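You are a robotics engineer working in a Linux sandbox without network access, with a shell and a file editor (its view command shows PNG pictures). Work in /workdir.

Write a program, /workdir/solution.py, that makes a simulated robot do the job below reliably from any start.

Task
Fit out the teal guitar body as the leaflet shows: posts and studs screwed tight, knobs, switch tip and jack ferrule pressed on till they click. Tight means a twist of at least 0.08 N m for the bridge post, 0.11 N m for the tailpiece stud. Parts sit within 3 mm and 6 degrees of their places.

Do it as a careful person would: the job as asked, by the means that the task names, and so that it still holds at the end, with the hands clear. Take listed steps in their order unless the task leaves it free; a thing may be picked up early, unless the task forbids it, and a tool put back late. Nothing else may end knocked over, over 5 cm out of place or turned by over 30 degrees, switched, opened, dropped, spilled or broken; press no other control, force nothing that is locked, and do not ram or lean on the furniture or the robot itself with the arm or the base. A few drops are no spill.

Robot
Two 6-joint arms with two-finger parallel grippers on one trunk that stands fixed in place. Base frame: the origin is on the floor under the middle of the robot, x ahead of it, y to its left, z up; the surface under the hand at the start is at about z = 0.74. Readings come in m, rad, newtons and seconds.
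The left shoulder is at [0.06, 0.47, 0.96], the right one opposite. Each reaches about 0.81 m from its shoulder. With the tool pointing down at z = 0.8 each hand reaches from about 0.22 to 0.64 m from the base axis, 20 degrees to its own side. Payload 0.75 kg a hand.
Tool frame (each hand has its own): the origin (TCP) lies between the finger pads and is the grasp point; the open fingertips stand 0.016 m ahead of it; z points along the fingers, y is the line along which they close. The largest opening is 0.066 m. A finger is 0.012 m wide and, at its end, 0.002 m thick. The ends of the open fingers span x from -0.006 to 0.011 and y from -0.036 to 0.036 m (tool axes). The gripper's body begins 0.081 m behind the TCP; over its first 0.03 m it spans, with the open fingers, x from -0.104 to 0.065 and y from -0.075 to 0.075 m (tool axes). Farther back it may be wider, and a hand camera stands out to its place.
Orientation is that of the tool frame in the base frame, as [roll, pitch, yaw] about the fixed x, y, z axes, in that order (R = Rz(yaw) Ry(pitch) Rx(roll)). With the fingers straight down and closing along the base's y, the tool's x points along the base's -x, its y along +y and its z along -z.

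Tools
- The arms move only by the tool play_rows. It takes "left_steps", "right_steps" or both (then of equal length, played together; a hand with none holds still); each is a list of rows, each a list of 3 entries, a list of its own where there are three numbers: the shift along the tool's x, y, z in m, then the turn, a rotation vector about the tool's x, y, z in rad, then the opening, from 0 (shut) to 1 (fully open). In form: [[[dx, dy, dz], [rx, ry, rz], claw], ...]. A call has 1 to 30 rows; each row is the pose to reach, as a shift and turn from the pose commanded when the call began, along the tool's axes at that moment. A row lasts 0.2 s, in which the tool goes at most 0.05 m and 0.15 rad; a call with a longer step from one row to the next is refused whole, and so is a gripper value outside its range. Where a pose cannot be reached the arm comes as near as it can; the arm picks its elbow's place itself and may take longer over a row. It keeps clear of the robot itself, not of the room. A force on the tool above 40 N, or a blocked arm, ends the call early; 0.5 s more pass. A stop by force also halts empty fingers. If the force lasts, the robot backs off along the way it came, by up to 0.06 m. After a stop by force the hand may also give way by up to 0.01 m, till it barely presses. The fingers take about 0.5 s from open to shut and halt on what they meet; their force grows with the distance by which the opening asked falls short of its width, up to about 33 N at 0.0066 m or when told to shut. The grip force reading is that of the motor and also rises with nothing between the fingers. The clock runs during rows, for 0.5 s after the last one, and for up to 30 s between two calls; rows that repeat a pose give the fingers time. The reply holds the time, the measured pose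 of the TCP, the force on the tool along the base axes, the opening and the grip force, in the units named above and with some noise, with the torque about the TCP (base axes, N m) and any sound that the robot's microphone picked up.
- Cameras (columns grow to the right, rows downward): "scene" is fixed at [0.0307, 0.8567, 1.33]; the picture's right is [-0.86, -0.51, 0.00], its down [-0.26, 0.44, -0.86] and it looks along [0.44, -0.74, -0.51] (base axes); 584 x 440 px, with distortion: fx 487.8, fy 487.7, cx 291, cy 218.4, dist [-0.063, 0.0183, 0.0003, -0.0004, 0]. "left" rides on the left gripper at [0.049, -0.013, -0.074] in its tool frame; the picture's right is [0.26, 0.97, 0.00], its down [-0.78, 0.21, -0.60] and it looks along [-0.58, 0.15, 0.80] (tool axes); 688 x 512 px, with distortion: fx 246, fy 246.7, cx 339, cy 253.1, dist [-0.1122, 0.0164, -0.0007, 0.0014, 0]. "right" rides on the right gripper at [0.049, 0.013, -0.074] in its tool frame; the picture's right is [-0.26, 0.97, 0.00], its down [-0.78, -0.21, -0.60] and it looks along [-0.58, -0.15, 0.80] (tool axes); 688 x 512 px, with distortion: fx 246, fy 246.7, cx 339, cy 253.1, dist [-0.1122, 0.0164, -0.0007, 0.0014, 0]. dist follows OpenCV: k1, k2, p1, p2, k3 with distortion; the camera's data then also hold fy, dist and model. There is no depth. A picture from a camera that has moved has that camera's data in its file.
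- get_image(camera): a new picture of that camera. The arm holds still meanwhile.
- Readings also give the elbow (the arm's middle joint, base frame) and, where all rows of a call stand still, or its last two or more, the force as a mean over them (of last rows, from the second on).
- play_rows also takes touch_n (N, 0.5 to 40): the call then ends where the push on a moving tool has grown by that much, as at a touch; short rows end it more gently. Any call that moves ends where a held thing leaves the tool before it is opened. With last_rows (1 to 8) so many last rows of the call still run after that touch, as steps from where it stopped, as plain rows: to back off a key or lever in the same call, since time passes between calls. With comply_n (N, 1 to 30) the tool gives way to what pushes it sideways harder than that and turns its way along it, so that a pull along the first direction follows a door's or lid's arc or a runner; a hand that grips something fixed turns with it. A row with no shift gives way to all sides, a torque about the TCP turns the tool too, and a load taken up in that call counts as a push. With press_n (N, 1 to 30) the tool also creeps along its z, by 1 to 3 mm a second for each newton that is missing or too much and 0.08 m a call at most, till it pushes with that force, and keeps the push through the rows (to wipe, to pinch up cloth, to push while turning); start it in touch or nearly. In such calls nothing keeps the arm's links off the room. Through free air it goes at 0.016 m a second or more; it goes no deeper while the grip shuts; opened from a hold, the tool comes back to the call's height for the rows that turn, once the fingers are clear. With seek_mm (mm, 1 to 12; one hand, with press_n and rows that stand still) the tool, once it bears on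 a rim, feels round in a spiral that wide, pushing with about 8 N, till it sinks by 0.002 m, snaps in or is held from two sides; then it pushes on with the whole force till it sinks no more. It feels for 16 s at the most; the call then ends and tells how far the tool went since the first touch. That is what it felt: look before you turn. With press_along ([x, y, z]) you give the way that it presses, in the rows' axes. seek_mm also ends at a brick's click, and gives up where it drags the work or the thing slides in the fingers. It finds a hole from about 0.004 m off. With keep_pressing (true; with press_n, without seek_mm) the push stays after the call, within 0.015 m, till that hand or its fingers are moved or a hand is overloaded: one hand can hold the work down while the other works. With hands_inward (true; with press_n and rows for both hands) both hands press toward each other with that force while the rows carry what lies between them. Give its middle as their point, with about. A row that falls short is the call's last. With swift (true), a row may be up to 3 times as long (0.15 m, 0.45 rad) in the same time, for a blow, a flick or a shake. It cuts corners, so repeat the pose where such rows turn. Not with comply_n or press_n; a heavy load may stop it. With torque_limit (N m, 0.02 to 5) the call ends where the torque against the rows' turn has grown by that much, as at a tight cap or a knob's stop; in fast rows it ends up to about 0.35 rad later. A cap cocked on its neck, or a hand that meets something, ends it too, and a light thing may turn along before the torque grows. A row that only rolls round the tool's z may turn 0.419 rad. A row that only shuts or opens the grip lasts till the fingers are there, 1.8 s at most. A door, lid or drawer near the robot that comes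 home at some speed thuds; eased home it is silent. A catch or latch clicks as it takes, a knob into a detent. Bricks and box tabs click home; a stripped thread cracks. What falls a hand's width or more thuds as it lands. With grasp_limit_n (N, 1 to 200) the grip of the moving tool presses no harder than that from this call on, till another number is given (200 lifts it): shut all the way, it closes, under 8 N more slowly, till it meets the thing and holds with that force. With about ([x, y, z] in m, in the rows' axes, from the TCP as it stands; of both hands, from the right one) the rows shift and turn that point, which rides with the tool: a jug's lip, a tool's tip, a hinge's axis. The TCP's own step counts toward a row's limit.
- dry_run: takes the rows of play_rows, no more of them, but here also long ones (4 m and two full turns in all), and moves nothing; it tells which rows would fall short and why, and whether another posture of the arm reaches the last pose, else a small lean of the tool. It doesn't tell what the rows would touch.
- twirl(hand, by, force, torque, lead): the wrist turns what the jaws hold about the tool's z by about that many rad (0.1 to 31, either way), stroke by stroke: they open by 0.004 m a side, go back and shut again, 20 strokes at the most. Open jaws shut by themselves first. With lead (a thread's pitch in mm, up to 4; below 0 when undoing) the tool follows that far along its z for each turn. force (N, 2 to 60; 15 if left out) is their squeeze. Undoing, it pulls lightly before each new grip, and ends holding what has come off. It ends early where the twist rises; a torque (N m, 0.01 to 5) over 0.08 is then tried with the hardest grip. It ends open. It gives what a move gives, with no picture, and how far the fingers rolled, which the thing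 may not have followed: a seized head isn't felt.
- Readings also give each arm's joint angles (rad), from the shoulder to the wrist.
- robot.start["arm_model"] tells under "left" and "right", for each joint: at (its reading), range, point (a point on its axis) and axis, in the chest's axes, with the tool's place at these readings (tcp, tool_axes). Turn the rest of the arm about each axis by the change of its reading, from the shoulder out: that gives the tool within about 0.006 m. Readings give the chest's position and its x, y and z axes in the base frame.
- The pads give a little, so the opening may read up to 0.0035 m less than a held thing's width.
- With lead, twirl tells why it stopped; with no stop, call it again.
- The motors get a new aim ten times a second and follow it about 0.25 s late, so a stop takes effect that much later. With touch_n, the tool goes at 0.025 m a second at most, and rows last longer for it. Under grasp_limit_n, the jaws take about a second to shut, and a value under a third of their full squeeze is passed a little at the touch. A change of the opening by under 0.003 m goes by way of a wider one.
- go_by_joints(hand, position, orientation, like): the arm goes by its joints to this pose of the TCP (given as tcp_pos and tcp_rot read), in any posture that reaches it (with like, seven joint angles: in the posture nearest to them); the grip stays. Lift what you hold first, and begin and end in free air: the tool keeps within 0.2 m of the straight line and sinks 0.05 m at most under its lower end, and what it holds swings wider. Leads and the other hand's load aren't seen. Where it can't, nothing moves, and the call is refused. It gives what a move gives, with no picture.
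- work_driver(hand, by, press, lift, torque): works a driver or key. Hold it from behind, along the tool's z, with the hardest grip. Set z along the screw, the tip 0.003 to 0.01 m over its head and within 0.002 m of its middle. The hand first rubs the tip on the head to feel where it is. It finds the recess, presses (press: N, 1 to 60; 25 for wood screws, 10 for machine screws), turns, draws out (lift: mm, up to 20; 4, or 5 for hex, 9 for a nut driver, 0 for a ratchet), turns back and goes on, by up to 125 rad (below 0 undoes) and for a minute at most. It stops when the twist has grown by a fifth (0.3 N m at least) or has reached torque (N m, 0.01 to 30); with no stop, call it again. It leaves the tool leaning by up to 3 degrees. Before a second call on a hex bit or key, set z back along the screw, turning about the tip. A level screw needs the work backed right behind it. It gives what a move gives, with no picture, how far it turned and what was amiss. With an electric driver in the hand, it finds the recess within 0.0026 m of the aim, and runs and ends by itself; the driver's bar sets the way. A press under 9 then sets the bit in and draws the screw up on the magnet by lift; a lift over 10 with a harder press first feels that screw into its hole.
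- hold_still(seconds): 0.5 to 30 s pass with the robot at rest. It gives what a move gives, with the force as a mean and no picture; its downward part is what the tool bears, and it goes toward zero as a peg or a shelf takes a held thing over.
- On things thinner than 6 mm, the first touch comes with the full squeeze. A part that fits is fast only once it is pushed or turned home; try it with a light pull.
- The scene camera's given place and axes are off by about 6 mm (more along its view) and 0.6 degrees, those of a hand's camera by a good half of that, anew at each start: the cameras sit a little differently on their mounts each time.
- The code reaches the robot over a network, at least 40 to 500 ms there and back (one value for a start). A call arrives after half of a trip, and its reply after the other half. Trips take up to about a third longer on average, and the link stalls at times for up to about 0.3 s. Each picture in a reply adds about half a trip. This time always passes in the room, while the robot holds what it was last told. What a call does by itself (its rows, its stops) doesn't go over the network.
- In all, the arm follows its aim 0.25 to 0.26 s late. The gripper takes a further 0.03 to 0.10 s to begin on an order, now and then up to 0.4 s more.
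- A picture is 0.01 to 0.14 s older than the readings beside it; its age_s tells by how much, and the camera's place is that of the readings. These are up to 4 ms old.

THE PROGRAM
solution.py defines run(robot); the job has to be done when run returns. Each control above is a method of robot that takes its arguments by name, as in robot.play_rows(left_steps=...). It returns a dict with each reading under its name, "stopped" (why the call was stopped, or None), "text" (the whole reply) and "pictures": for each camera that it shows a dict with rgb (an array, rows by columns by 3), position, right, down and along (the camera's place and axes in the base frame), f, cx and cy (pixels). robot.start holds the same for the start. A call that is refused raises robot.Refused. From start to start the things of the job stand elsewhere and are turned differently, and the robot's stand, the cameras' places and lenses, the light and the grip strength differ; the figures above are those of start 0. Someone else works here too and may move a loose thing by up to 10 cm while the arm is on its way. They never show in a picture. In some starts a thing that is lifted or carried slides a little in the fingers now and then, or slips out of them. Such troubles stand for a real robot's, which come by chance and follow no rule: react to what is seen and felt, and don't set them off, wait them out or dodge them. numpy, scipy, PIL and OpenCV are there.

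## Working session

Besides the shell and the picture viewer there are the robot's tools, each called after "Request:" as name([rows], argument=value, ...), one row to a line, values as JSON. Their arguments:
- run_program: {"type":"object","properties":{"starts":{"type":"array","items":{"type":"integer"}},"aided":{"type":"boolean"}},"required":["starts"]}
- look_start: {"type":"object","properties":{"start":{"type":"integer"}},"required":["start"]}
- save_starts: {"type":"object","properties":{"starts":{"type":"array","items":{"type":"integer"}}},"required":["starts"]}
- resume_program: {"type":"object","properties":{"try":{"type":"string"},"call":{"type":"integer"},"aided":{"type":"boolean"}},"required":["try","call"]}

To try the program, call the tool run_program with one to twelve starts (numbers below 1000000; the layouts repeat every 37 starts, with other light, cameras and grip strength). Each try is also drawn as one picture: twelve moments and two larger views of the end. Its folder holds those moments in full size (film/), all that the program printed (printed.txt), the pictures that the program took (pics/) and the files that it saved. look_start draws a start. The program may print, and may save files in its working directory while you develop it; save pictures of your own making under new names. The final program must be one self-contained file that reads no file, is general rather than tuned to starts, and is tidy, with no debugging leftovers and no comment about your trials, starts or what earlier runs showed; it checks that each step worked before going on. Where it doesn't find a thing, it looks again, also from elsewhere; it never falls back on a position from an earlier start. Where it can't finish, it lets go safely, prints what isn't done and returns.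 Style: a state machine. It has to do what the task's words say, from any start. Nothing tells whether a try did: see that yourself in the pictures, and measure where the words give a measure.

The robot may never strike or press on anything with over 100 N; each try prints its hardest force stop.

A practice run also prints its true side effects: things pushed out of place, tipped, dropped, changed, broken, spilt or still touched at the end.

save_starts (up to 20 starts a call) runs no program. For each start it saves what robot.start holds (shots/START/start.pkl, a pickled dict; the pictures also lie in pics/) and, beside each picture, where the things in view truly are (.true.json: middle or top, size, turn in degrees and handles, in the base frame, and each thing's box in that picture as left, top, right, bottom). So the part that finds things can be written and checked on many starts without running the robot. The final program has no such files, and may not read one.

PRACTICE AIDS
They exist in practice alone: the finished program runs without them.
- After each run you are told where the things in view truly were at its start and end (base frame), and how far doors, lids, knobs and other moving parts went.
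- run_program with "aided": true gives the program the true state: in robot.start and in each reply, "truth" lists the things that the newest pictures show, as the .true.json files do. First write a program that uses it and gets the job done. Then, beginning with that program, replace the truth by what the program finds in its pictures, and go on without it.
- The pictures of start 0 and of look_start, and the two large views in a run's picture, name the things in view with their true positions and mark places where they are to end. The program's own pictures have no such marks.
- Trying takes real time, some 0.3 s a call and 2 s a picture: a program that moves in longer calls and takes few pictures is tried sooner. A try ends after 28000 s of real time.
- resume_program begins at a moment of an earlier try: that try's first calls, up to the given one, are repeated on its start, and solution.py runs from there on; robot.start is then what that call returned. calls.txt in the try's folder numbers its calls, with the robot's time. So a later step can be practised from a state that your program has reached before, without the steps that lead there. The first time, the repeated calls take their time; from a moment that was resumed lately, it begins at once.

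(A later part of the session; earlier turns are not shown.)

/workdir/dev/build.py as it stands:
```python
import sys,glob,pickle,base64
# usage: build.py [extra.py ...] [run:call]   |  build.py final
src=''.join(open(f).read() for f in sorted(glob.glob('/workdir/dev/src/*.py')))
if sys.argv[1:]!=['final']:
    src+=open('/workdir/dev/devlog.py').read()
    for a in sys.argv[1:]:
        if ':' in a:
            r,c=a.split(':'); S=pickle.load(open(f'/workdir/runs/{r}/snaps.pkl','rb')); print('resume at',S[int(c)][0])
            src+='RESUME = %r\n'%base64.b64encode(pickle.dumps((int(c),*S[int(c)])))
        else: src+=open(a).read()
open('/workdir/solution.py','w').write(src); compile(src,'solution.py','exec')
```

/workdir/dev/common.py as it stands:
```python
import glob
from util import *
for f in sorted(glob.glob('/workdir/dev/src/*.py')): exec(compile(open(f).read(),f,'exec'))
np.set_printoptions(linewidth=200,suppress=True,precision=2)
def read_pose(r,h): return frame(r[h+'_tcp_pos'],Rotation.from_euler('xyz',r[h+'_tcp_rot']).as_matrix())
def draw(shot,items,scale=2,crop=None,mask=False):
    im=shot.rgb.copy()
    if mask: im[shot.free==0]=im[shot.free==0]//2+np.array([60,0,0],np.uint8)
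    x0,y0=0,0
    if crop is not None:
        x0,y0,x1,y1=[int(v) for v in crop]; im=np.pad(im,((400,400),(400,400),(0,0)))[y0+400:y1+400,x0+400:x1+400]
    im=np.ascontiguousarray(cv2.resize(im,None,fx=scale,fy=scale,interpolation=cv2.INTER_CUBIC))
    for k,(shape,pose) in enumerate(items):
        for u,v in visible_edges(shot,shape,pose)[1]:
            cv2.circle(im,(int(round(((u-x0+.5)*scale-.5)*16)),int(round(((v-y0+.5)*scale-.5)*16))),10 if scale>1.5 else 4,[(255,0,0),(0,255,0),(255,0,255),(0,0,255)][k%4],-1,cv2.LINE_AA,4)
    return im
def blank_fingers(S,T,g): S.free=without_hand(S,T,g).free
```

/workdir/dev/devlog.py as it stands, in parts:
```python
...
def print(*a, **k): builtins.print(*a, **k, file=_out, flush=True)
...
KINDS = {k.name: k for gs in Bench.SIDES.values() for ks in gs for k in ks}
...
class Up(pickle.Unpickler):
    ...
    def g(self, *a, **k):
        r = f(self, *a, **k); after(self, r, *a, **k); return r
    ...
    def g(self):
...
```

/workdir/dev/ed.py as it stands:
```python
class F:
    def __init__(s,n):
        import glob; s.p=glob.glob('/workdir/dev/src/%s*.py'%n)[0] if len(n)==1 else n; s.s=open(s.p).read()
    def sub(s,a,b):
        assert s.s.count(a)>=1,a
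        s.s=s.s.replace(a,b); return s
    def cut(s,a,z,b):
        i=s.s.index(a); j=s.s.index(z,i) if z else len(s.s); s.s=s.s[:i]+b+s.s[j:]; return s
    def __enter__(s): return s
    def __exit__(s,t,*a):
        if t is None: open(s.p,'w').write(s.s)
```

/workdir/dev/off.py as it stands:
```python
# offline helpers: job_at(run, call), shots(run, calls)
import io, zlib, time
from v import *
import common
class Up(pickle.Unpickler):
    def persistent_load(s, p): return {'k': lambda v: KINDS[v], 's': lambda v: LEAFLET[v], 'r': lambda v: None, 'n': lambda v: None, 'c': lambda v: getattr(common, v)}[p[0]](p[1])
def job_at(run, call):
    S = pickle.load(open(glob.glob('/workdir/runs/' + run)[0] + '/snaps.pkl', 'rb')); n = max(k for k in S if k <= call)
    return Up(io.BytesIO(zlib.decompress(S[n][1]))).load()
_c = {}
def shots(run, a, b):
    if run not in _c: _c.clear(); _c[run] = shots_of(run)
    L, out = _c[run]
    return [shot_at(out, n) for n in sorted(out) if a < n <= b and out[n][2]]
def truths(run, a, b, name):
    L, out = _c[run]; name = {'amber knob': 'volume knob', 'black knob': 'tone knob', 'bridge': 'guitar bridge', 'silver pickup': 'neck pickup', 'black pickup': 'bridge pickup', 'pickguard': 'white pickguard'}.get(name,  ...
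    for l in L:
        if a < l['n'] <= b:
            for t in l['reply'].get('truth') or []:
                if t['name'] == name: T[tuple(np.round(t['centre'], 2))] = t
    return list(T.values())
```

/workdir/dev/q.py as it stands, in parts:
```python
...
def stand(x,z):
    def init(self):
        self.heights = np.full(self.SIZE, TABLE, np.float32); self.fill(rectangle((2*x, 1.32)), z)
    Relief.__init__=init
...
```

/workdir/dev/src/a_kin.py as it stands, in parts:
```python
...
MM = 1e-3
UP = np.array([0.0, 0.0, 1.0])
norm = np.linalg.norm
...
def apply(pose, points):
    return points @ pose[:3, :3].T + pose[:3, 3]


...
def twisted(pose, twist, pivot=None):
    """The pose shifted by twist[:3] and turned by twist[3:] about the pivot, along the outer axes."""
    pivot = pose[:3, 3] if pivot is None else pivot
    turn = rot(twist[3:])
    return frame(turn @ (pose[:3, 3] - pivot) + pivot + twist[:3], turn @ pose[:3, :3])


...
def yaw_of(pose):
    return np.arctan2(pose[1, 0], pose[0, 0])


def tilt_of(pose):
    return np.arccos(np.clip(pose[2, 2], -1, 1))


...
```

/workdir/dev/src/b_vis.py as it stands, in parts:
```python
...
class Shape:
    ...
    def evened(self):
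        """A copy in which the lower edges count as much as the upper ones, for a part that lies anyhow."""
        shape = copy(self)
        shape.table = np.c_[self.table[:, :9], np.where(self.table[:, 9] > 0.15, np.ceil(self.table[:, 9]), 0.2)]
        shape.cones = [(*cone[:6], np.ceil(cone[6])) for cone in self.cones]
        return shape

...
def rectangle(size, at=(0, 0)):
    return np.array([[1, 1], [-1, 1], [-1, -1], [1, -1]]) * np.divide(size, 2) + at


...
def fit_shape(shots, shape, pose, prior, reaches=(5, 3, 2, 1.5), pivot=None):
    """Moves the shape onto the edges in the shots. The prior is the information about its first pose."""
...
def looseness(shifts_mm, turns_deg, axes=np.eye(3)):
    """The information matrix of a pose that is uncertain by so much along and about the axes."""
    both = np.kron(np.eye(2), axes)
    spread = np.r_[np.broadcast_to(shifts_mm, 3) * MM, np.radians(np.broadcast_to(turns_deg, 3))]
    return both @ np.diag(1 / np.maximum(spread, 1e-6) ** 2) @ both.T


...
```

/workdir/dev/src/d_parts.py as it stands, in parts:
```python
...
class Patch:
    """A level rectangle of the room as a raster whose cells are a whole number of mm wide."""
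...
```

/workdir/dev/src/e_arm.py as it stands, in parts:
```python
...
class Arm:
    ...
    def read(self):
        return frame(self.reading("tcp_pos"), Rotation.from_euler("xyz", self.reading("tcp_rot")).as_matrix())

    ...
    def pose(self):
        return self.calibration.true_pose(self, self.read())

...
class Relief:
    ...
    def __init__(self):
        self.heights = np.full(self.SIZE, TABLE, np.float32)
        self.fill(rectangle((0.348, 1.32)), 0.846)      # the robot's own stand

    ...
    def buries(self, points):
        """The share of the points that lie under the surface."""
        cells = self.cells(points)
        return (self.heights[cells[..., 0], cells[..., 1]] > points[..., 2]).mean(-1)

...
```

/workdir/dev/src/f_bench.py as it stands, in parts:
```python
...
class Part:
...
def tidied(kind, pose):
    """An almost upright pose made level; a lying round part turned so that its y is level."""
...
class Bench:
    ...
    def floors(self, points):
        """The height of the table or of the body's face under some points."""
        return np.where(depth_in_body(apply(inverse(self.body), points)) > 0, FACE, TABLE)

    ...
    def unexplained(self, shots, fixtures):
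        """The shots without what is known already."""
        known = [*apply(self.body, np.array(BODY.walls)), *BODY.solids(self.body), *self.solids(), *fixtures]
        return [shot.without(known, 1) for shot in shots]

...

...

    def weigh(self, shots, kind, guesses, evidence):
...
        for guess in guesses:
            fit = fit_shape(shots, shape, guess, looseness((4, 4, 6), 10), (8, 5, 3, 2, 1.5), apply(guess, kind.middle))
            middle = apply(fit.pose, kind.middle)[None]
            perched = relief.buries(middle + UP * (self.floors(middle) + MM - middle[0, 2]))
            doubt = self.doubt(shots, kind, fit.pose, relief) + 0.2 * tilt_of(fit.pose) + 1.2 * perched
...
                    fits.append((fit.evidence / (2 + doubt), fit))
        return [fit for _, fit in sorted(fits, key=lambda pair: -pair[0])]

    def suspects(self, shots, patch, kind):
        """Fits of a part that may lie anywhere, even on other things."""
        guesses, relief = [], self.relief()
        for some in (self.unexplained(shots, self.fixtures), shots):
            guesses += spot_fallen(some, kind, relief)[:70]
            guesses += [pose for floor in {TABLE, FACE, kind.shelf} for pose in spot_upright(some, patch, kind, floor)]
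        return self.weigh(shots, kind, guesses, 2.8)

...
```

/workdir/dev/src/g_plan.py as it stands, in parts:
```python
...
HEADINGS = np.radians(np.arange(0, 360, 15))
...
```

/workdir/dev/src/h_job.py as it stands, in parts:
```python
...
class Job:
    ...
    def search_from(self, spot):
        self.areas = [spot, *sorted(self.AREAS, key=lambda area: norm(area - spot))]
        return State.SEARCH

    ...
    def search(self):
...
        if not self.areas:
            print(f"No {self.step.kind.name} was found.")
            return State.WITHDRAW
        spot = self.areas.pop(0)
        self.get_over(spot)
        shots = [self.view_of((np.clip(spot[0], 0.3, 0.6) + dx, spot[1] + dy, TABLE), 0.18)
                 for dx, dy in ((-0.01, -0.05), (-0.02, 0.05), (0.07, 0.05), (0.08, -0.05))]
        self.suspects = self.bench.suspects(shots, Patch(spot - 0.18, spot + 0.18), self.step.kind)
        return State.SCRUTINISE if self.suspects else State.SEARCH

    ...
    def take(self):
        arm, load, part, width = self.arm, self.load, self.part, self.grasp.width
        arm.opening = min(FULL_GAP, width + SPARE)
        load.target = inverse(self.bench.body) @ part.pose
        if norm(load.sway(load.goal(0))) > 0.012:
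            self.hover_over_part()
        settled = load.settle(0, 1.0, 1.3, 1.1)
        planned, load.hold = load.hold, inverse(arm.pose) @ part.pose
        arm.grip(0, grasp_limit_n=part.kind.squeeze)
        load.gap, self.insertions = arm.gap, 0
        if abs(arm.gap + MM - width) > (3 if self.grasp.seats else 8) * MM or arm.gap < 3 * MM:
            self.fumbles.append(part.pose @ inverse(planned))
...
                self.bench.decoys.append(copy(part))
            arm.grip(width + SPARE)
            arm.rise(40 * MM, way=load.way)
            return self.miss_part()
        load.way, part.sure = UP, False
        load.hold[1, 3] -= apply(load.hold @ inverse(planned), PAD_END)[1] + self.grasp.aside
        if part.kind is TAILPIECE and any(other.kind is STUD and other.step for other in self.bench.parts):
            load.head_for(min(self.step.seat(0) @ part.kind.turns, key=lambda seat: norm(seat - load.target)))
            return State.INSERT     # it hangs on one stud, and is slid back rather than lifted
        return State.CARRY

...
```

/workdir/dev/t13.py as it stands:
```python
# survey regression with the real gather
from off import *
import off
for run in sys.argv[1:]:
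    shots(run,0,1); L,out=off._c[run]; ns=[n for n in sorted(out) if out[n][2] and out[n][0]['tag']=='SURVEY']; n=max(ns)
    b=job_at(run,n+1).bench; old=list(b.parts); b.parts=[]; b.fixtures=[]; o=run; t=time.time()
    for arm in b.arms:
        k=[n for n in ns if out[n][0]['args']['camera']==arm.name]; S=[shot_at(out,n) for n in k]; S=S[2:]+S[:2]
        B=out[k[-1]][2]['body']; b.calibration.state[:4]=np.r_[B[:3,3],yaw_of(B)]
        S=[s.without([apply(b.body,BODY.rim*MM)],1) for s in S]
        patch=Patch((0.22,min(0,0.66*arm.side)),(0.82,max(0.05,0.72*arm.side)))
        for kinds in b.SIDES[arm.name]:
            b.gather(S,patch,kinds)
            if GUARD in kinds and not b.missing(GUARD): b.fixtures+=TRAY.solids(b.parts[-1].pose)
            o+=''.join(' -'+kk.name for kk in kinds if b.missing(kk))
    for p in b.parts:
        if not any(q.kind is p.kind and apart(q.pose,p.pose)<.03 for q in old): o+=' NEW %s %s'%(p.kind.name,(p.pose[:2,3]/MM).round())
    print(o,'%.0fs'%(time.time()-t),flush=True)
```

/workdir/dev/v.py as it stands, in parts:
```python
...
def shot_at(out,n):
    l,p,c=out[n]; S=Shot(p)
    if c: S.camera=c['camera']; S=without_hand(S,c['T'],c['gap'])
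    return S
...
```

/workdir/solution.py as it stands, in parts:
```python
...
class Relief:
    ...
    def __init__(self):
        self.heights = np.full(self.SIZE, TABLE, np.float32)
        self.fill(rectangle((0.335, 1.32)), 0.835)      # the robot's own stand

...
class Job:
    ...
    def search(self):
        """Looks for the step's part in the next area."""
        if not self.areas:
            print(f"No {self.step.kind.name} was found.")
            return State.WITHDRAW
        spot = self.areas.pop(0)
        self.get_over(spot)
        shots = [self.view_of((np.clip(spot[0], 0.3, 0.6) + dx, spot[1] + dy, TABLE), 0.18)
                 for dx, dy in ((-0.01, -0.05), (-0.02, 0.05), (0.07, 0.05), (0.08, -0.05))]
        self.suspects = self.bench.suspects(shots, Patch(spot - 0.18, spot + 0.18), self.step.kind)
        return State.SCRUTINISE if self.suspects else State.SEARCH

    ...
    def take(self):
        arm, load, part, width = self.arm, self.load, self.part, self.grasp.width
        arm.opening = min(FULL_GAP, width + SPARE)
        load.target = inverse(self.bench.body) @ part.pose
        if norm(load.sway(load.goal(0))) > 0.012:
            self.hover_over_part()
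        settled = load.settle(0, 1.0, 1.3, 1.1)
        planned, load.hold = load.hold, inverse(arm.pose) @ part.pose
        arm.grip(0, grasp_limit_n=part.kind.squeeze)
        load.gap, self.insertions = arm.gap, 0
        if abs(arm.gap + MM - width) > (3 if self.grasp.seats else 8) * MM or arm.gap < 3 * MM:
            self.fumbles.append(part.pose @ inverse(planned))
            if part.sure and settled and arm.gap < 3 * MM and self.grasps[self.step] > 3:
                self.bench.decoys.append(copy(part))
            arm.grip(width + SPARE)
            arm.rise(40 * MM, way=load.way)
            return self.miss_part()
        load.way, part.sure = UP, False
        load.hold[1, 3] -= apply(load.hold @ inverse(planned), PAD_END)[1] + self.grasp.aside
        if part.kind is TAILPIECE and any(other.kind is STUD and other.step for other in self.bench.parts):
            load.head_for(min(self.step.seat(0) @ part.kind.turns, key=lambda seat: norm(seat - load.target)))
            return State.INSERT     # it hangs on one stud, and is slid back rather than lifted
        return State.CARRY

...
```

```bash
cd /workdir/dev; grep -n "0.335, 1.32\|ruled_out\|def colours_at" src/*.py; cat > e6.py <<'EOF'
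from ed import *
with F('e') as f: f.sub('rectangle((0.335, 1.32)), 0.835)', 'rectangle((0.348, 1.32)), 0.846)')
with F('f') as f:
    f.cut('    def weigh(self', '    def suspects(self', '''    def ruled_out(self, kind, pose):
        """Whether the fingers have shut on nothing at this very pose, or twice round about."""
        near = [(distance, decoy.pose[:3, 2] @ pose[:3, 2]) for decoy in self.decoys if decoy.kind is kind
                for distance in [norm(decoy.middle - apply(pose, kind.middle))] if distance < kind.radius]
        return len(near) > 1 or any(distance < 4 * MM and alike > 0.9 for distance, alike in near)

    def weigh(self, shots, kind, guesses, evidence):
        """The credible fits of a part that may lie anyhow, best first. None may live on the edges of known things."""
        relief, shape, rest, fits = self.relief(), kind.shape.evened(), self.unexplained(shots, self.fixtures), []
        for guess in guesses:
            fit = fit_shape(shots, shape, guess, looseness((4, 4, 6), 10), (8, 5, 3, 2, 1.5), apply(guess, kind.middle))
            middle = apply(fit.pose, kind.middle)[None]
            perched = relief.buries(middle + UP * (self.floors(middle) + MM - middle[0, 2]))
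            doubt = self.doubt(shots, kind, fit.pose, relief) + 0.2 * tilt_of(fit.pose) + 1.2 * perched
            if fit.support > 0.39 + 0.07 * doubt and fit.evidence > evidence + 2 * doubt:
                own = fit_shape(rest, shape, fit.pose, looseness(0.01, 0.01), (1.5,))
                borrowed = own.length > 0.2 * fit.length and own.support < 0.6 * fit.support
                if not borrowed and not self.ruled_out(kind, fit.pose):
                    fits.append((fit.evidence / (2 + doubt), fit))
        return [fit for _, fit in sorted(fits, key=lambda pair: -pair[0])]

''')
with F('h') as f:
    f.sub('''        """Looks for the step's part in the next area."""
        if not self.areas:
''','''        """Looks for the step's part in the next area, and after the last one where it has been ruled out."""
        if not self.areas and self.bench.decoys:
            spot, self.bench.decoys = self.bench.decoys[-1].middle[:2], []
            return self.search_from(spot)
        if not self.areas:
''')
    f.sub('if part.sure and settled and arm.gap < 3 * MM and self.grasps[self.step] > 3:','if part.sure and arm.gap < 3 * MM and self.grasps[self.step] > (3 if settled else 4):')
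EOF
python3 e6.py; cat > t24.py <<'EOF'
# rerun searches and scrutinies of logs with the present code: t24.py run[:call,call] ...
from off import *
import off,re
def show(kind,r):
    D=[]
    for f in r:
        if all(norm(apply(f.pose, kind.middle) - apply(g.pose, kind.middle)) > .01 or f.pose[:3, 2] @ g.pose[:3, 2] < .9 for g in D): D.append(f)
    return ' '.join('e%.0f/%.2f(%d,%d,%d)t%d' % (f.evidence, f.support, *(apply(f.pose, kind.middle) / MM), np.degrees(tilt_of(f.pose))) for f in D[:2])
for arg in sys.argv[1:]:
    run,_,only=arg.partition(':'); shots(run,0,1); L,out=off._c[run]; txt=open('/workdir/runs/%s/out.txt'%run).read()
    for m in re.finditer(r'   weigh#(\d+) (.*)',txt):
        n=int(m.group(1)); tag=out[n][0]['tag']
        if only and str(n) not in only.split(',') or not only and tag!='SCRUTINISE': continue
        ns=[k for k in sorted(out) if k<=n][-3 if tag=='SCRUTINISE' else -4:]; S=[shot_at(out,k) for k in ns]; j=job_at(run,ns[0]); b=j.bench; kind=j.step.kind
        B=out[n][2]['body']; b.calibration.state[:4]=np.r_[B[:3,3],yaw_of(B)]; P=out[n][2]['parts']; b.parts=[Part(KINDS[k],p) for k,p,_ in (P[:-1] if tag=='SCRUTINISE' else P)]
        if tag=='SEARCH': spot=j.areas[0]; r=b.suspects(S,Patch(spot-.18,spot+.18),kind)
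        else:
            part = Part(kind, tidied(kind, j.suspects[0].pose)); g=[f.pose for f in j.suspects if norm(apply(f.pose, kind.middle) - part.middle) < kind.radius + 10 * MM][:25]
            r=b.weigh(S,kind,g+[part.pose @ twisted(np.eye(4), np.eye(6)[4] * turn, kind.middle) for turn in HEADINGS[::2]],3.6)
        new=show(kind,r); old=m.group(2)
        if only or new.split(' ')[0]!=old.split(' ')[0]: print(run,n,tag,kind.name,'\n   old',old[:110],'\n   new',new,flush=True)
EOF
export OMP_NUM_THREADS=1; (python3 t24.py 027_start74:212,225,254,267 > /tmp/o1.txt 2>&1 &); timeout 560 python3 t24.py $(ls ../runs | grep -E '^02[2-35-7]_' | grep -v 027_start74 | tac) 2>&1 | tail -60; cat /tmp/o1.txt
```

```text
src/d_parts.py:324:def colours_at(shots, points):
src/e_arm.py:195:        self.fill(rectangle((0.335, 1.32)), 0.835)      # the robot's own stand
022_start14 1339 SCRUTINISE black knob 
   old e19/0.91(648,184,748)t0  
   new 
Traceback (most recent call last):
  File "/workdir/dev/t24.py", line 16, in <module>
    if tag=='SEARCH': spot=j.areas[0]; r=b.suspects(S,Patch(spot-.18,spot+.18),kind)
                           ~~~~~~~^^^
IndexError: list index out of range
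```

```bash
cd /workdir/dev; sed -i 's/spot=j.areas\[0\];/spot=np.mean([out[k][2]["T"][:2,3] for k in ns],0)-(.03,0);/' t24.py; export OMP_NUM_THREADS=1; (python3 t24.py 027_start87:540,591,1193,1523 027_start82:464,481,562 > /tmp/o1.txt 2>&1 &);  python3 t24.py 027_start74:212,225,254,267,298; sleep 60; cat /tmp/o1.txt; grep -o "weigh#[0-9]*" ../runs/027_start87/out.txt | tr '\n' ' '
```

```text
027_start74 212 SEARCH bridge post 
   old e10/0.57(549,-288,751)t163 e8/0.49(390,-267,749)t69 e8/0.65(310,-278,747)t4  
   new e4/0.44(420,-257,747)t92 e3/0.46(353,-270,745)t8
027_start74 225 SCRUTINISE tailpiece 
   old e10/0.48(552,-286,748)t92  
   new 
027_start74 254 SEARCH tailpiece 
   old e13/0.72(549,-289,743)t103 e12/0.69(556,-293,748)t76 e8/0.52(549,-309,749)t114  
   new e13/0.72(549,-289,743)t103 e12/0.69(556,-293,748)t76
027_start74 267 SCRUTINISE tailpiece 
   old e10/0.47(550,-288,749)t90 e13/0.52(555,-288,750)t76 e9/0.44(550,-317,749)t110  
   new e10/0.47(550,-288,749)t90 e13/0.52(555,-288,750)t76
027_start74 298 SEARCH tailpiece 
   old e13/0.72(543,-330,745)t101 e13/0.73(542,-355,750)t104 e13/0.71(542,-338,752)t104  
   new e13/0.72(543,-330,745)t101 e13/0.73(542,-355,750)t104
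027_start87 540 SEARCH tailpiece 
   old   
   new e8/0.47(551,-339,755)t105
027_start87 591 SEARCH tailpiece stud 
   old   
   new 
027_start87 1193 SEARCH jack ferrule 
   old   
   new 
027_start87 1523 SEARCH black knob 
   old e12/0.83(273,280,748)t0 yaw -45 tilt 0 foot 740 
   new e12/0.83(273,280,748)t0
027_start82 464 SEARCH tailpiece stud 
   old   
   new 
027_start82 481 SEARCH tailpiece stud 
   old e5/0.91(332,-528,750)t26 e4/0.83(332,-527,753)t150 yaw 105 tilt 147 foot 738 
   new e5/0.91(332,-528,750)t26 e4/0.83(332,-527,753)t150
weigh#288 weigh#301 weigh#337 weigh#350 weigh#479 weigh#492 weigh#540 weigh#557 weigh#574 weigh#591 weigh#608 weigh#621 weigh#696 weigh#709 weigh#726 weigh#739 weigh#979 weigh#992 weigh#1125 weigh#1142 weigh#1159 weigh#1176 weigh#1193 weigh#1210 weigh#1223 weigh#1320 weigh#1333 weigh#1421 weigh#1438 weigh#1455 weigh#1472 weigh#1489 weigh#1506 weigh#1523 weigh#1536 
```

```bash
cd /workdir/dev; sed -i "s/b=j.bench; kind=j.step.kind/b=j.bench; kind=KINDS[re.findall(r'STEP \\\\d+ (.*) #',txt[:m.start()])[-1]]/" t24.py; grep -n "kind=KINDS" t24.py | cut -c150-; export OMP_NUM_THREADS=1; (python3 t13.py 027_start74 027_start87 022_start13 025_start41 > /tmp/o1.txt 2>&1 &); python3 t24.py 027_start74:212; python3 t13.py 025_start51 023_start19 027_start125;  sleep 45; cat /tmp/o1.txt
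```

```text
d=KINDS[re.findall(r'STEP \d+ (.*) #',txt[:m.start()])[-1]]
027_start74 212 SEARCH tailpiece 
   old e10/0.57(549,-288,751)t163 e8/0.49(390,-267,749)t69 e8/0.65(310,-278,747)t4  
   new e16/0.69(388,-262,745)t11 e12/0.61(387,-262,742)t171
025_start51 -amber knob -switch tip 45s
023_start19 -bridge post 54s
027_start125 45s
027_start74 NEW tailpiece [ 389. -263.] 44s
027_start87 -black knob -jack ferrule -tailpiece stud 46s
022_start13 NEW jack ferrule [665. 322.] NEW switch tip [387. 447.] NEW tailpiece stud [ 273. -320.] 51s
025_start41 -black knob 44s
027_start82 562 SEARCH tailpiece stud 
   old e8/0.61(334,-525,758)t148 e7/0.60(329,-532,745)t31 yaw 105 tilt 147 foot 738 
   new e8/0.61(334,-525,758)t148 e7/0.60(329,-532,745)t31
```

```bash
cd /workdir/dev; sed -n '/^STEP 2 /,/^STEP 4 /p' ../runs/027_start87/out.txt | cut -c1-150 | grep -v "cal#\|travel" | sed -n 88,200p
```

```text
 PLAN #391 t801
   plan right cost 4.1 gcost 0.0 lean 0 seats 1 [ 0.  0. 20.] places 18 width 17
 APPROACH #393 t806
   fit#395 0.81 [ 2.3  1.3 -1.2 -0.1  0.2  0. ]
 TAKE #395 t809
    sink[9.] [ 1.7  0.3 10.2  0. ] F [2 0 4]
    sink[4.] [ 1.1 -0.4  3.7  0.1] F [1 1 3]
    sink[0.2] [0.7 0.4 1.1 0.2] F [1 2 3]
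    settled#398 True
    gap 15.5 32.5
 CARRY #399 t815
   dest 0 [368.4   4.  785. ] tilt 0 lean 1 cost 0.0 stretch 0.571
   fit#401 0.86 [-0.1 -0.3  2.5  1.3 -1.6 -0.1]
   inspect True [-0.6 -0.3 -0.   0.1 -0.1 -0.1]
 SET_DOWN #401 t819
    sink[5.] [0.2 2.  7.2 0.1] F [1 2 2]
    sink[2.] [-0.2  0.8  4.   0.1] F [1 1 2]
    sink[-0.7] [-0.6 -0.5 -1.  -0.1] F [ 0 -1  4]
 PLAN #407 t826
   plan left cost 0.1 gcost 0.0 lean 0 seats 1 [ 0.  0. 20.] places 18 width 17
 APPROACH #409 t831
   fit#411 0.80 [-0.4 -0.5 -0.2 -0.2 -0.1  0. ]
 TAKE #411 t835
    sink[9.] [ 0.6 -0.3 11.7  0.1] F [ 1 -4  3]
    sink[4.] [-0.1  0.1  3.5  0.2] F [-1  3  2]
    sink[0.2] [ 0.9 -1.4  1.  -0.1] F [ 2 -1  3]
    sink[0.2] [-0.1  0.1 -1.1 -0.1] F [ 1 -2  1]
    settled#415 True
    gap 15.5 32.9
 CARRY #416 t842
   dest 1 [498.9 127.9 773.2] tilt 0 lean 0 cost 0.1 stretch 0.561
   fit#418 0.72 [ 0.9 -0.1 -0.  -0.1 -2.2 -0. ]
   inspect True [-0.3  0.1  0.  -0.  -0.1 -0. ]
 INSERT #418 t845
    sink[9.6] [ 1.8 -0.1 10.8  0.1] F [ 0 -1  2]
    sink[6.6] [1.7 0.1 7.2 0.1] F [-1  2  1]
    stir[4.6 1.9 1.1 1. ] [1.3 0.4 4.7 0. ] F [2 0 8]
    stir[2.4 1.9 1.9 2. ] [1.3 0.2 4.6 0. ] F [-1  2 10]
    stir[2.4 1.9 2.7 3. ] [-2.   0.3 -0.9 -0.1] F [ 8 -6 10]
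    stir[-0.9 -4.3  1.1  2.5] [-2.1  0.5 -1.  -0.1] F [-1  0 11]
    stir[-1.  -4.3  2.   3.5] [ 0.4  0.2 -1.5 -0.1] F [ 4 -3 10]
    stir[-1.5 -4.3  2.9  4.5] [ 3.2  0.7 -3.6  0.1] F [-2  4  6]
 CARRY #427 t866
   dest 1 [498.9 127.9 773.2] tilt 0 lean 0 cost 0.1 stretch 0.561
   fit#429 0.76 [-7.   0.1  2.4 -0.1 13.9 -0.1]
   inspect True [ 5.   0.1 -2.5 -0.1 13.9  0.1]
   dest 1 [498.9 127.9 773.2] tilt 0 lean 14 cost 0.6 stretch 0.521
   fit#431 0.88 [-0.1  0.1  0.   0.3  0.2 -0.3]
   inspect True [ 0.1  0.2 -0.  -0.1  0.   0.9]
 INSERT #431 t871
    sink[9.6] [ 1.3 -0.3 11.   0.2] F [ 2 -1  2]
    sink[6.6] [ 0.1  0.2  5.9 -0.1] F [0 2 2]
    stir[4.6 2.8 1.1 1. ] [ 1.1 -0.6  4.3 -0.1] F [ 3 -4  8]
    stir[3.3 2.8 1.9 2. ] [ 1.1 -1.2  4.4 -0.1] F [-2  1  7]
    stir[3.3 2.8 2.7 3. ] [ 0.9 -0.7  4.3  0.1] F [-3  2  7]
    stir[3.3 2.8 3.5 3. ] [ 1.4 -1.9  4.2 -0.2] F [ 0 -1  7]
 CARRY #438 t887
   dest 1 [498.9 127.9 773.2] tilt 0 lean 14 cost 0.6 stretch 0.521
   fit#440 0.87 [ 0.6  0.1  0.3  0.3 -2.1 -0.2]
   inspect True [-0.1 -0.1 -0.   0.  -0.1 -0.3]
 INSERT #440 t890
    sink[9.6] [-0.6 -0.1  9.   0.3] F [-2  1  2]
    sink[6.6] [ 0.3 -0.5  8.5  0. ] F [ 0 -1  1]
    stir[4.6 3.2 1.1 1. ] [ 1.1 -0.2  4.5 -0.2] F [-2  2  4]
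    stir[3.7 3.2 1.9 2. ] [ 0.9 -0.2  4.4 -0.1] F [-4  4  6]
    stir[3.7 3.2 2.7 3. ] [ 2.3 -1.   4.1 -0.1] F [-1  1  6]
    stir[3.7 3.2 3.5 3. ] [ 1.6 -1.2  4.1 -0.1] F [ 1 -1  7]
 CARRY #447 t906
   dest 1 [498.9 127.9 773.2] tilt 0 lean 14 cost 0.6 stretch 0.521
   fit#449 0.89 [ 1.5  0.2  0.4  0.6 -4.7 -0.4]
   inspect True [-1.8  0.1 -0.1 -0.3 -4.7 -0.1]
   dest 1 [498.9 127.9 773.2] tilt 0 lean 9 cost 0.4 stretch 0.534
   fit#451 0.85 [ 0.1 -0.  -0.  -0.  -0.2  0. ]
   inspect True [-0.  -0.   0.   0.  -0.  -0.1]
 INSERT #451 t912
    sink[9.6] [ 0.4 -1.5 10.7 -0.1] F [0 0 3]
    sink[6.6] [ 0.8 -0.6  6.9 -0.3] F [-1  2  2]
    stir[4.6 3.5 1.1 1. ] [0.9 0.4 4.6 0.1] F [ 2 -2  6]
    stir[4.  3.5 1.9 2. ] [0.9 0.3 4.5 0.2] F [-2  2  9]
    stir[4.  3.5 2.7 3. ] [-2.   1.6 -0.7  0.2] F [-4  3  3]
    stir[-0.7 -4.3  1.1  2.5] [ 0.1  0.1 -4.1  0.2] F [1 0 6]
 VERIFY #460 t928
   fit#462 0.75 [ 0.3  0.1 -0.1  0.3 -0.3 -0. ]
   fit#462 0.77 [ 0.8  0.5 -0.   1.1 -1.5 -0. ]
 SEARCH #462 t929
   weigh#479 e13/0.54(457,126,790)t13 e12/0.52(457,127,790)t15 e9/0.47(456,126,788)t171 yaw -89 tilt 0 foot 784
 SCRUTINISE #479 t948
   weigh#492 e12/0.50(457,127,790)t12 e10/0.47(457,125,791)t19 yaw -89 tilt 0 foot 784
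 PLAN #492 t994
   plan left cost 0.4 gcost 0.0 lean 0 seats 1 [0.  0.  2.5] places 54 width 18
 APPROACH #492 t994
   fit#494 0.70 [ 0.8 -0.4 -0.   4.8 -2.3 -0.2]
 TAKE #494 t1006
    sink[9.] [0.5 0.4 9.1 0. ] F [-2  4  2]
    sink[4.] [ 1.5 -0.4  5.8  0.2] F [ 1 -1  3]
    sink[0.2] [1.6 0.1 1.4 0.2] F [2 0 3]
    sink[0.2] [ 0.8 -0.6  0.8 -0.1] F [-1  1  3]
    settled#499 True
    gap 17.4 33.0
 INSERT #500 t1015
    sink[5.] [-0.7  0.9  2.   0. ] F [-5  5  0]
    sink[2.] [-0.8  1.   1.3  0. ] F [-8  7 -1]
    sink[-0.5  0.5] [-0.6  1.1 -1.1  0. ] F [-5  4  2]
    sink[-0.5  0.5] [-0.3  0.6 -1.3  0.2] F [-6  5  2]
    sink[-0.5  0.5] [ 0.6  0.1 -1.2  0.1] F [-5  4  1]
    sink[-0.5  0.5] [ 0.7 -0.  -1.4  0.1] F [-5  4  1]
    sink[-0.5  0.5] [ 1.2 -0.7 -1.4  0.1] F [1 0 2]
    sink[-0.5  0.5] [ 1.1 -0.7 -1.5 -0.2] F [-2  2  0]
    sink[-0.5  0.5] [ 1.1 -0.6 -1.5 -0.3] F [ 3 -4  1]
    sink[-0.5  0.5] [-0.6  0.8 -1.4  0. ] F [-4  4  0]
 CARRY #511 t1027
   dest 1 [458.  127.1 785. ] tilt 0 lean 0 cost 0.1 stretch 0.530
   fit#513 0.66 [ 0.  -0.1  1.8  0.8 -0.2  0.1]
```

```bash
cd /workdir/dev; cat t19.py; python3 t19.py 2>&1 | tail -42 | cut -c1-200
```

```text
import re,glob,sys,numpy as np
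for f in sorted(glob.glob('/workdir/runs/'+sys.argv[1]+'/out.txt')):
    t=open(f).read()
    m=re.search(r'\nSTEP 2 (.*?)\nSTEP 3 (.*?)\nSTEP (?:4|3)',t,re.S)
    if not m: continue
    a,b=m.groups()
    last=re.findall(r'sink\[-0.5  0.5\] \[([^\]]*)\] F \[([^\]]*)',a)
    fit=re.findall(r'fit#\d+ ([\d.]+) \[([^\]]*)\]',a)[-2]
    v=np.array(fit[1].split(),float); e=np.array(last[-1][0].split(),float)
    ins=b.split(' INSERT ')[1]
    st=[x.split()[2] for x in re.findall(r'stir\[[^\]]*\] \[([^\]]*)\]',ins.split(' CARRY')[0])]
    print(f[14:25],'n%2d'%len(last),'err',e[[0,1,3]],'Fz',last[-1][1].split()[2],'fit',v[[0,1,5]],'| tries',b.count(' INSERT '),' '.join(st))
Traceback (most recent call last):
  File "/workdir/dev/t19.py", line 2, in <module>
    for f in sorted(glob.glob('/workdir/runs/'+sys.argv[1]+'/out.txt')):
                                               ~~~~~~~~^^^
IndexError: list index out of range
```

```bash
cd /workdir/dev; python3 t19.py '02[5-7]*' 2>&1 | cut -c1-200; for d in ../runs/026*; do python3 s.py $(basename $d) | grep -E '^(==|2 |3 |4 )' | grep -v '^[34] #[0-9]* R!' | cut -c1-170; done
```

```text
025_start38 n26 err [-0.4 -0.4 -0.1] Fz 8 fit [-0.7 -0.7 -0.4] | tries 5 -0.7 -1.1 -1.8 -2.2
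025_start40 n 5 err [ 0.4 -0.3 -0.1] Fz 2 fit [ 0.6 -0.8 -0.1] | tries 1 -0.2 -1.8 -5.
025_start46 n 1 err [ 0.5  0.  -0.1] Fz 5 fit [ 1.2 -1.  -0.1] | tries 1 3.2 -0.7 -5.4
025_start48 n 1 err [-0.1  0.5 -0. ] Fz 2 fit [-0.   0.6 -0.3] | tries 1 
025_start53 n 9 err [ 0.  -0.3  0.2] Fz 4 fit [ 0.1 -0.1  0.6] | tries 1 -2.4 -7.1
025_start54 n 1 err [-0.   0.4  0.3] Fz 5 fit [-0.5  0.3  0.1] | tries 1 -0.2 -1. -1.1 -4.7
025_start55 n 1 err [ 0.3 -0.2 -0.2] Fz 3 fit [ 0.6 -0.6 -0.3] | tries 1 -0.4 -3.9
025_start56 n 9 err [-0.1 -0.2 -0.2] Fz 3 fit [-0.6 -0.5 -0. ] | tries 5 -0.6 -1.8 -1.9 -2. -2.6
026_start40 n 3 err [-0.2 -0.1  0. ] Fz 5 fit [ 0.3 -0.8  0. ] | tries 1 -0.7 -1.6 -4.7
026_start41 n 1 err [ 0.1 -0.5 -0. ] Fz 4 fit [ 0.4 -0.7 -0. ] | tries 1 -0.9 -4.2
026_start45 n 2 err [ 0.4 -0.2  0. ] Fz 7 fit [ 0.7 -0.7 -0.1] | tries 1 0.1 -4.5
026_start51 n 1 err [-0.1  0.5  0.1] Fz 3 fit [ 0.3  0.8 -0.1] | tries 1 -0.7 -4.6
026_start53 n 2 err [-0.2  0.1  0.2] Fz 5 fit [-0.8 -0.6  0.3] | tries 3 2. 1.7 1.6 1.6
026_start56 n 2 err [ 0.2 -0.4  0.1] Fz 3 fit [-0.2 -0.5  0.2] | tries 1 -0.5 -1. -4.5
026_start77 n12 err [-0.1  0.3  0.1] Fz 4 fit [0.4 0.3 0.2] | tries 1 1.1 -1.6 -4.3
026_start88 n 2 err [-0.5  0.1 -0.1] Fz 5 fit [-0.3 -0.3  0.2] | tries 5 -0.6 -1.2 -1.2 -1.7
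026_start90 n 2 err [ 0.5 -0.3 -0. ] Fz 4 fit [ 0.3 -0.1 -0. ] | tries 4 1.7 1.7 1.7 1.2
Traceback (most recent call last):
  File "/workdir/dev/t19.py", line 10, in <module>
    ins=b.split(' INSERT ')[1]
        ~~~~~~~~~~~~~~~~~~~^^^
IndexError: list index out of range
== 026_start40
2 #302 R0f D L0> I V79,79,
3 #340 R0f D L8> I V74,76,
4 #376 R28> I(stir4) V78,80,
== 026_start41
2 #211 R8f D L0> I V75,75,
3 #246 R0f D L0> I V82,77,
4 #284 R0f D L0> I(stir4) V61,62,
== 026_start45
2 #332 R0f D L0> I V78,78,
3 #367 R0f D L8> I V72,74,
4 #403 S#403 S#422 S#439 S#456 S#473 S#490 S#507 SC:e9/0.64t149=t147 R112(c35.8)~t90 D S#556 SC:e11/0.69t87=t90 R44>> I V88,88,
3 #609 R {SLIP#629} V80,81, R! 39.1 T!0.40 T!0.44 V80,82,
== 026_start51
2 #292 R24> I V79,80,
3 #313 R24> I V83,84,
4 #336 R12> I V81,81,
== 026_start53
2 #291 R24> I V71,77,
3 #312 R28>> I(stir4)> I(stir4)> I V36,47,40,53,29,78, S#361 SC:e13/0.52t0=t0 V69,70,
3 #393 L16> I V77,78,
4 #416 R12> I V86,87,
3 #438 R(cal2.0)! 40.0 T!0.19 T!0.20 V79,80,
== 026_start56
2 #426 R0f D L0> I V77,77,
3 #462 R0f D L8> I V74,75,
4 #498 R24> I V83,83,
== 026_start77
2 #281 R0f D L0> I> I V84,84,
3 #336 R0f D L8> I V78,79,
4 #374 R28> I(stir4)> I V73,74, S#407 SC:e11/0.48t17=t0 L11 I V54,66,50,52,46,52,
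== 026_start88
2 #285 R24> I V74,80,
3 #307 R24> I(stir4)>> I(stir4)> I(stir4)> I(stir4)f D S#359 SC:e15/0.54t0=t0 L12> I V66,66,
3 #412 L16> I V77,80,
4 #430 R12>(cal1.9)> I V72,72,
== 026_start90
2 #248 R24> I V71,78,
3 #272 R28>> I(stir4)> I(stir5)> I(stir5)> I(stir4)f D S#328 SC:e18/0.61t1=t0 V75,77,
3 #360 L16(cal2.5)> I V77,76,
4 #379 R12> I V88,90,
== 026_start93
2 #292 R0f D L0> I V84,84,
3 #328 R0ff D L8> {SLIP#357} S#358 SC:e12/0.75t87=t90 S#390 SC:e18/0.61t1=t0 V60,68,
3 #424 L96(c36.6)t90 D S#442 SC:e12/0.74t87=t90 L48~> I V78,80,
4 #491 R20> I V78,79,
```

```bash
cd /workdir/dev; diff -r old/src_027 src | grep -c '^[<>]'; awk 'length>120' src/*.py; cp -r src old/src_028; python3 build.py
```

```text
47
```

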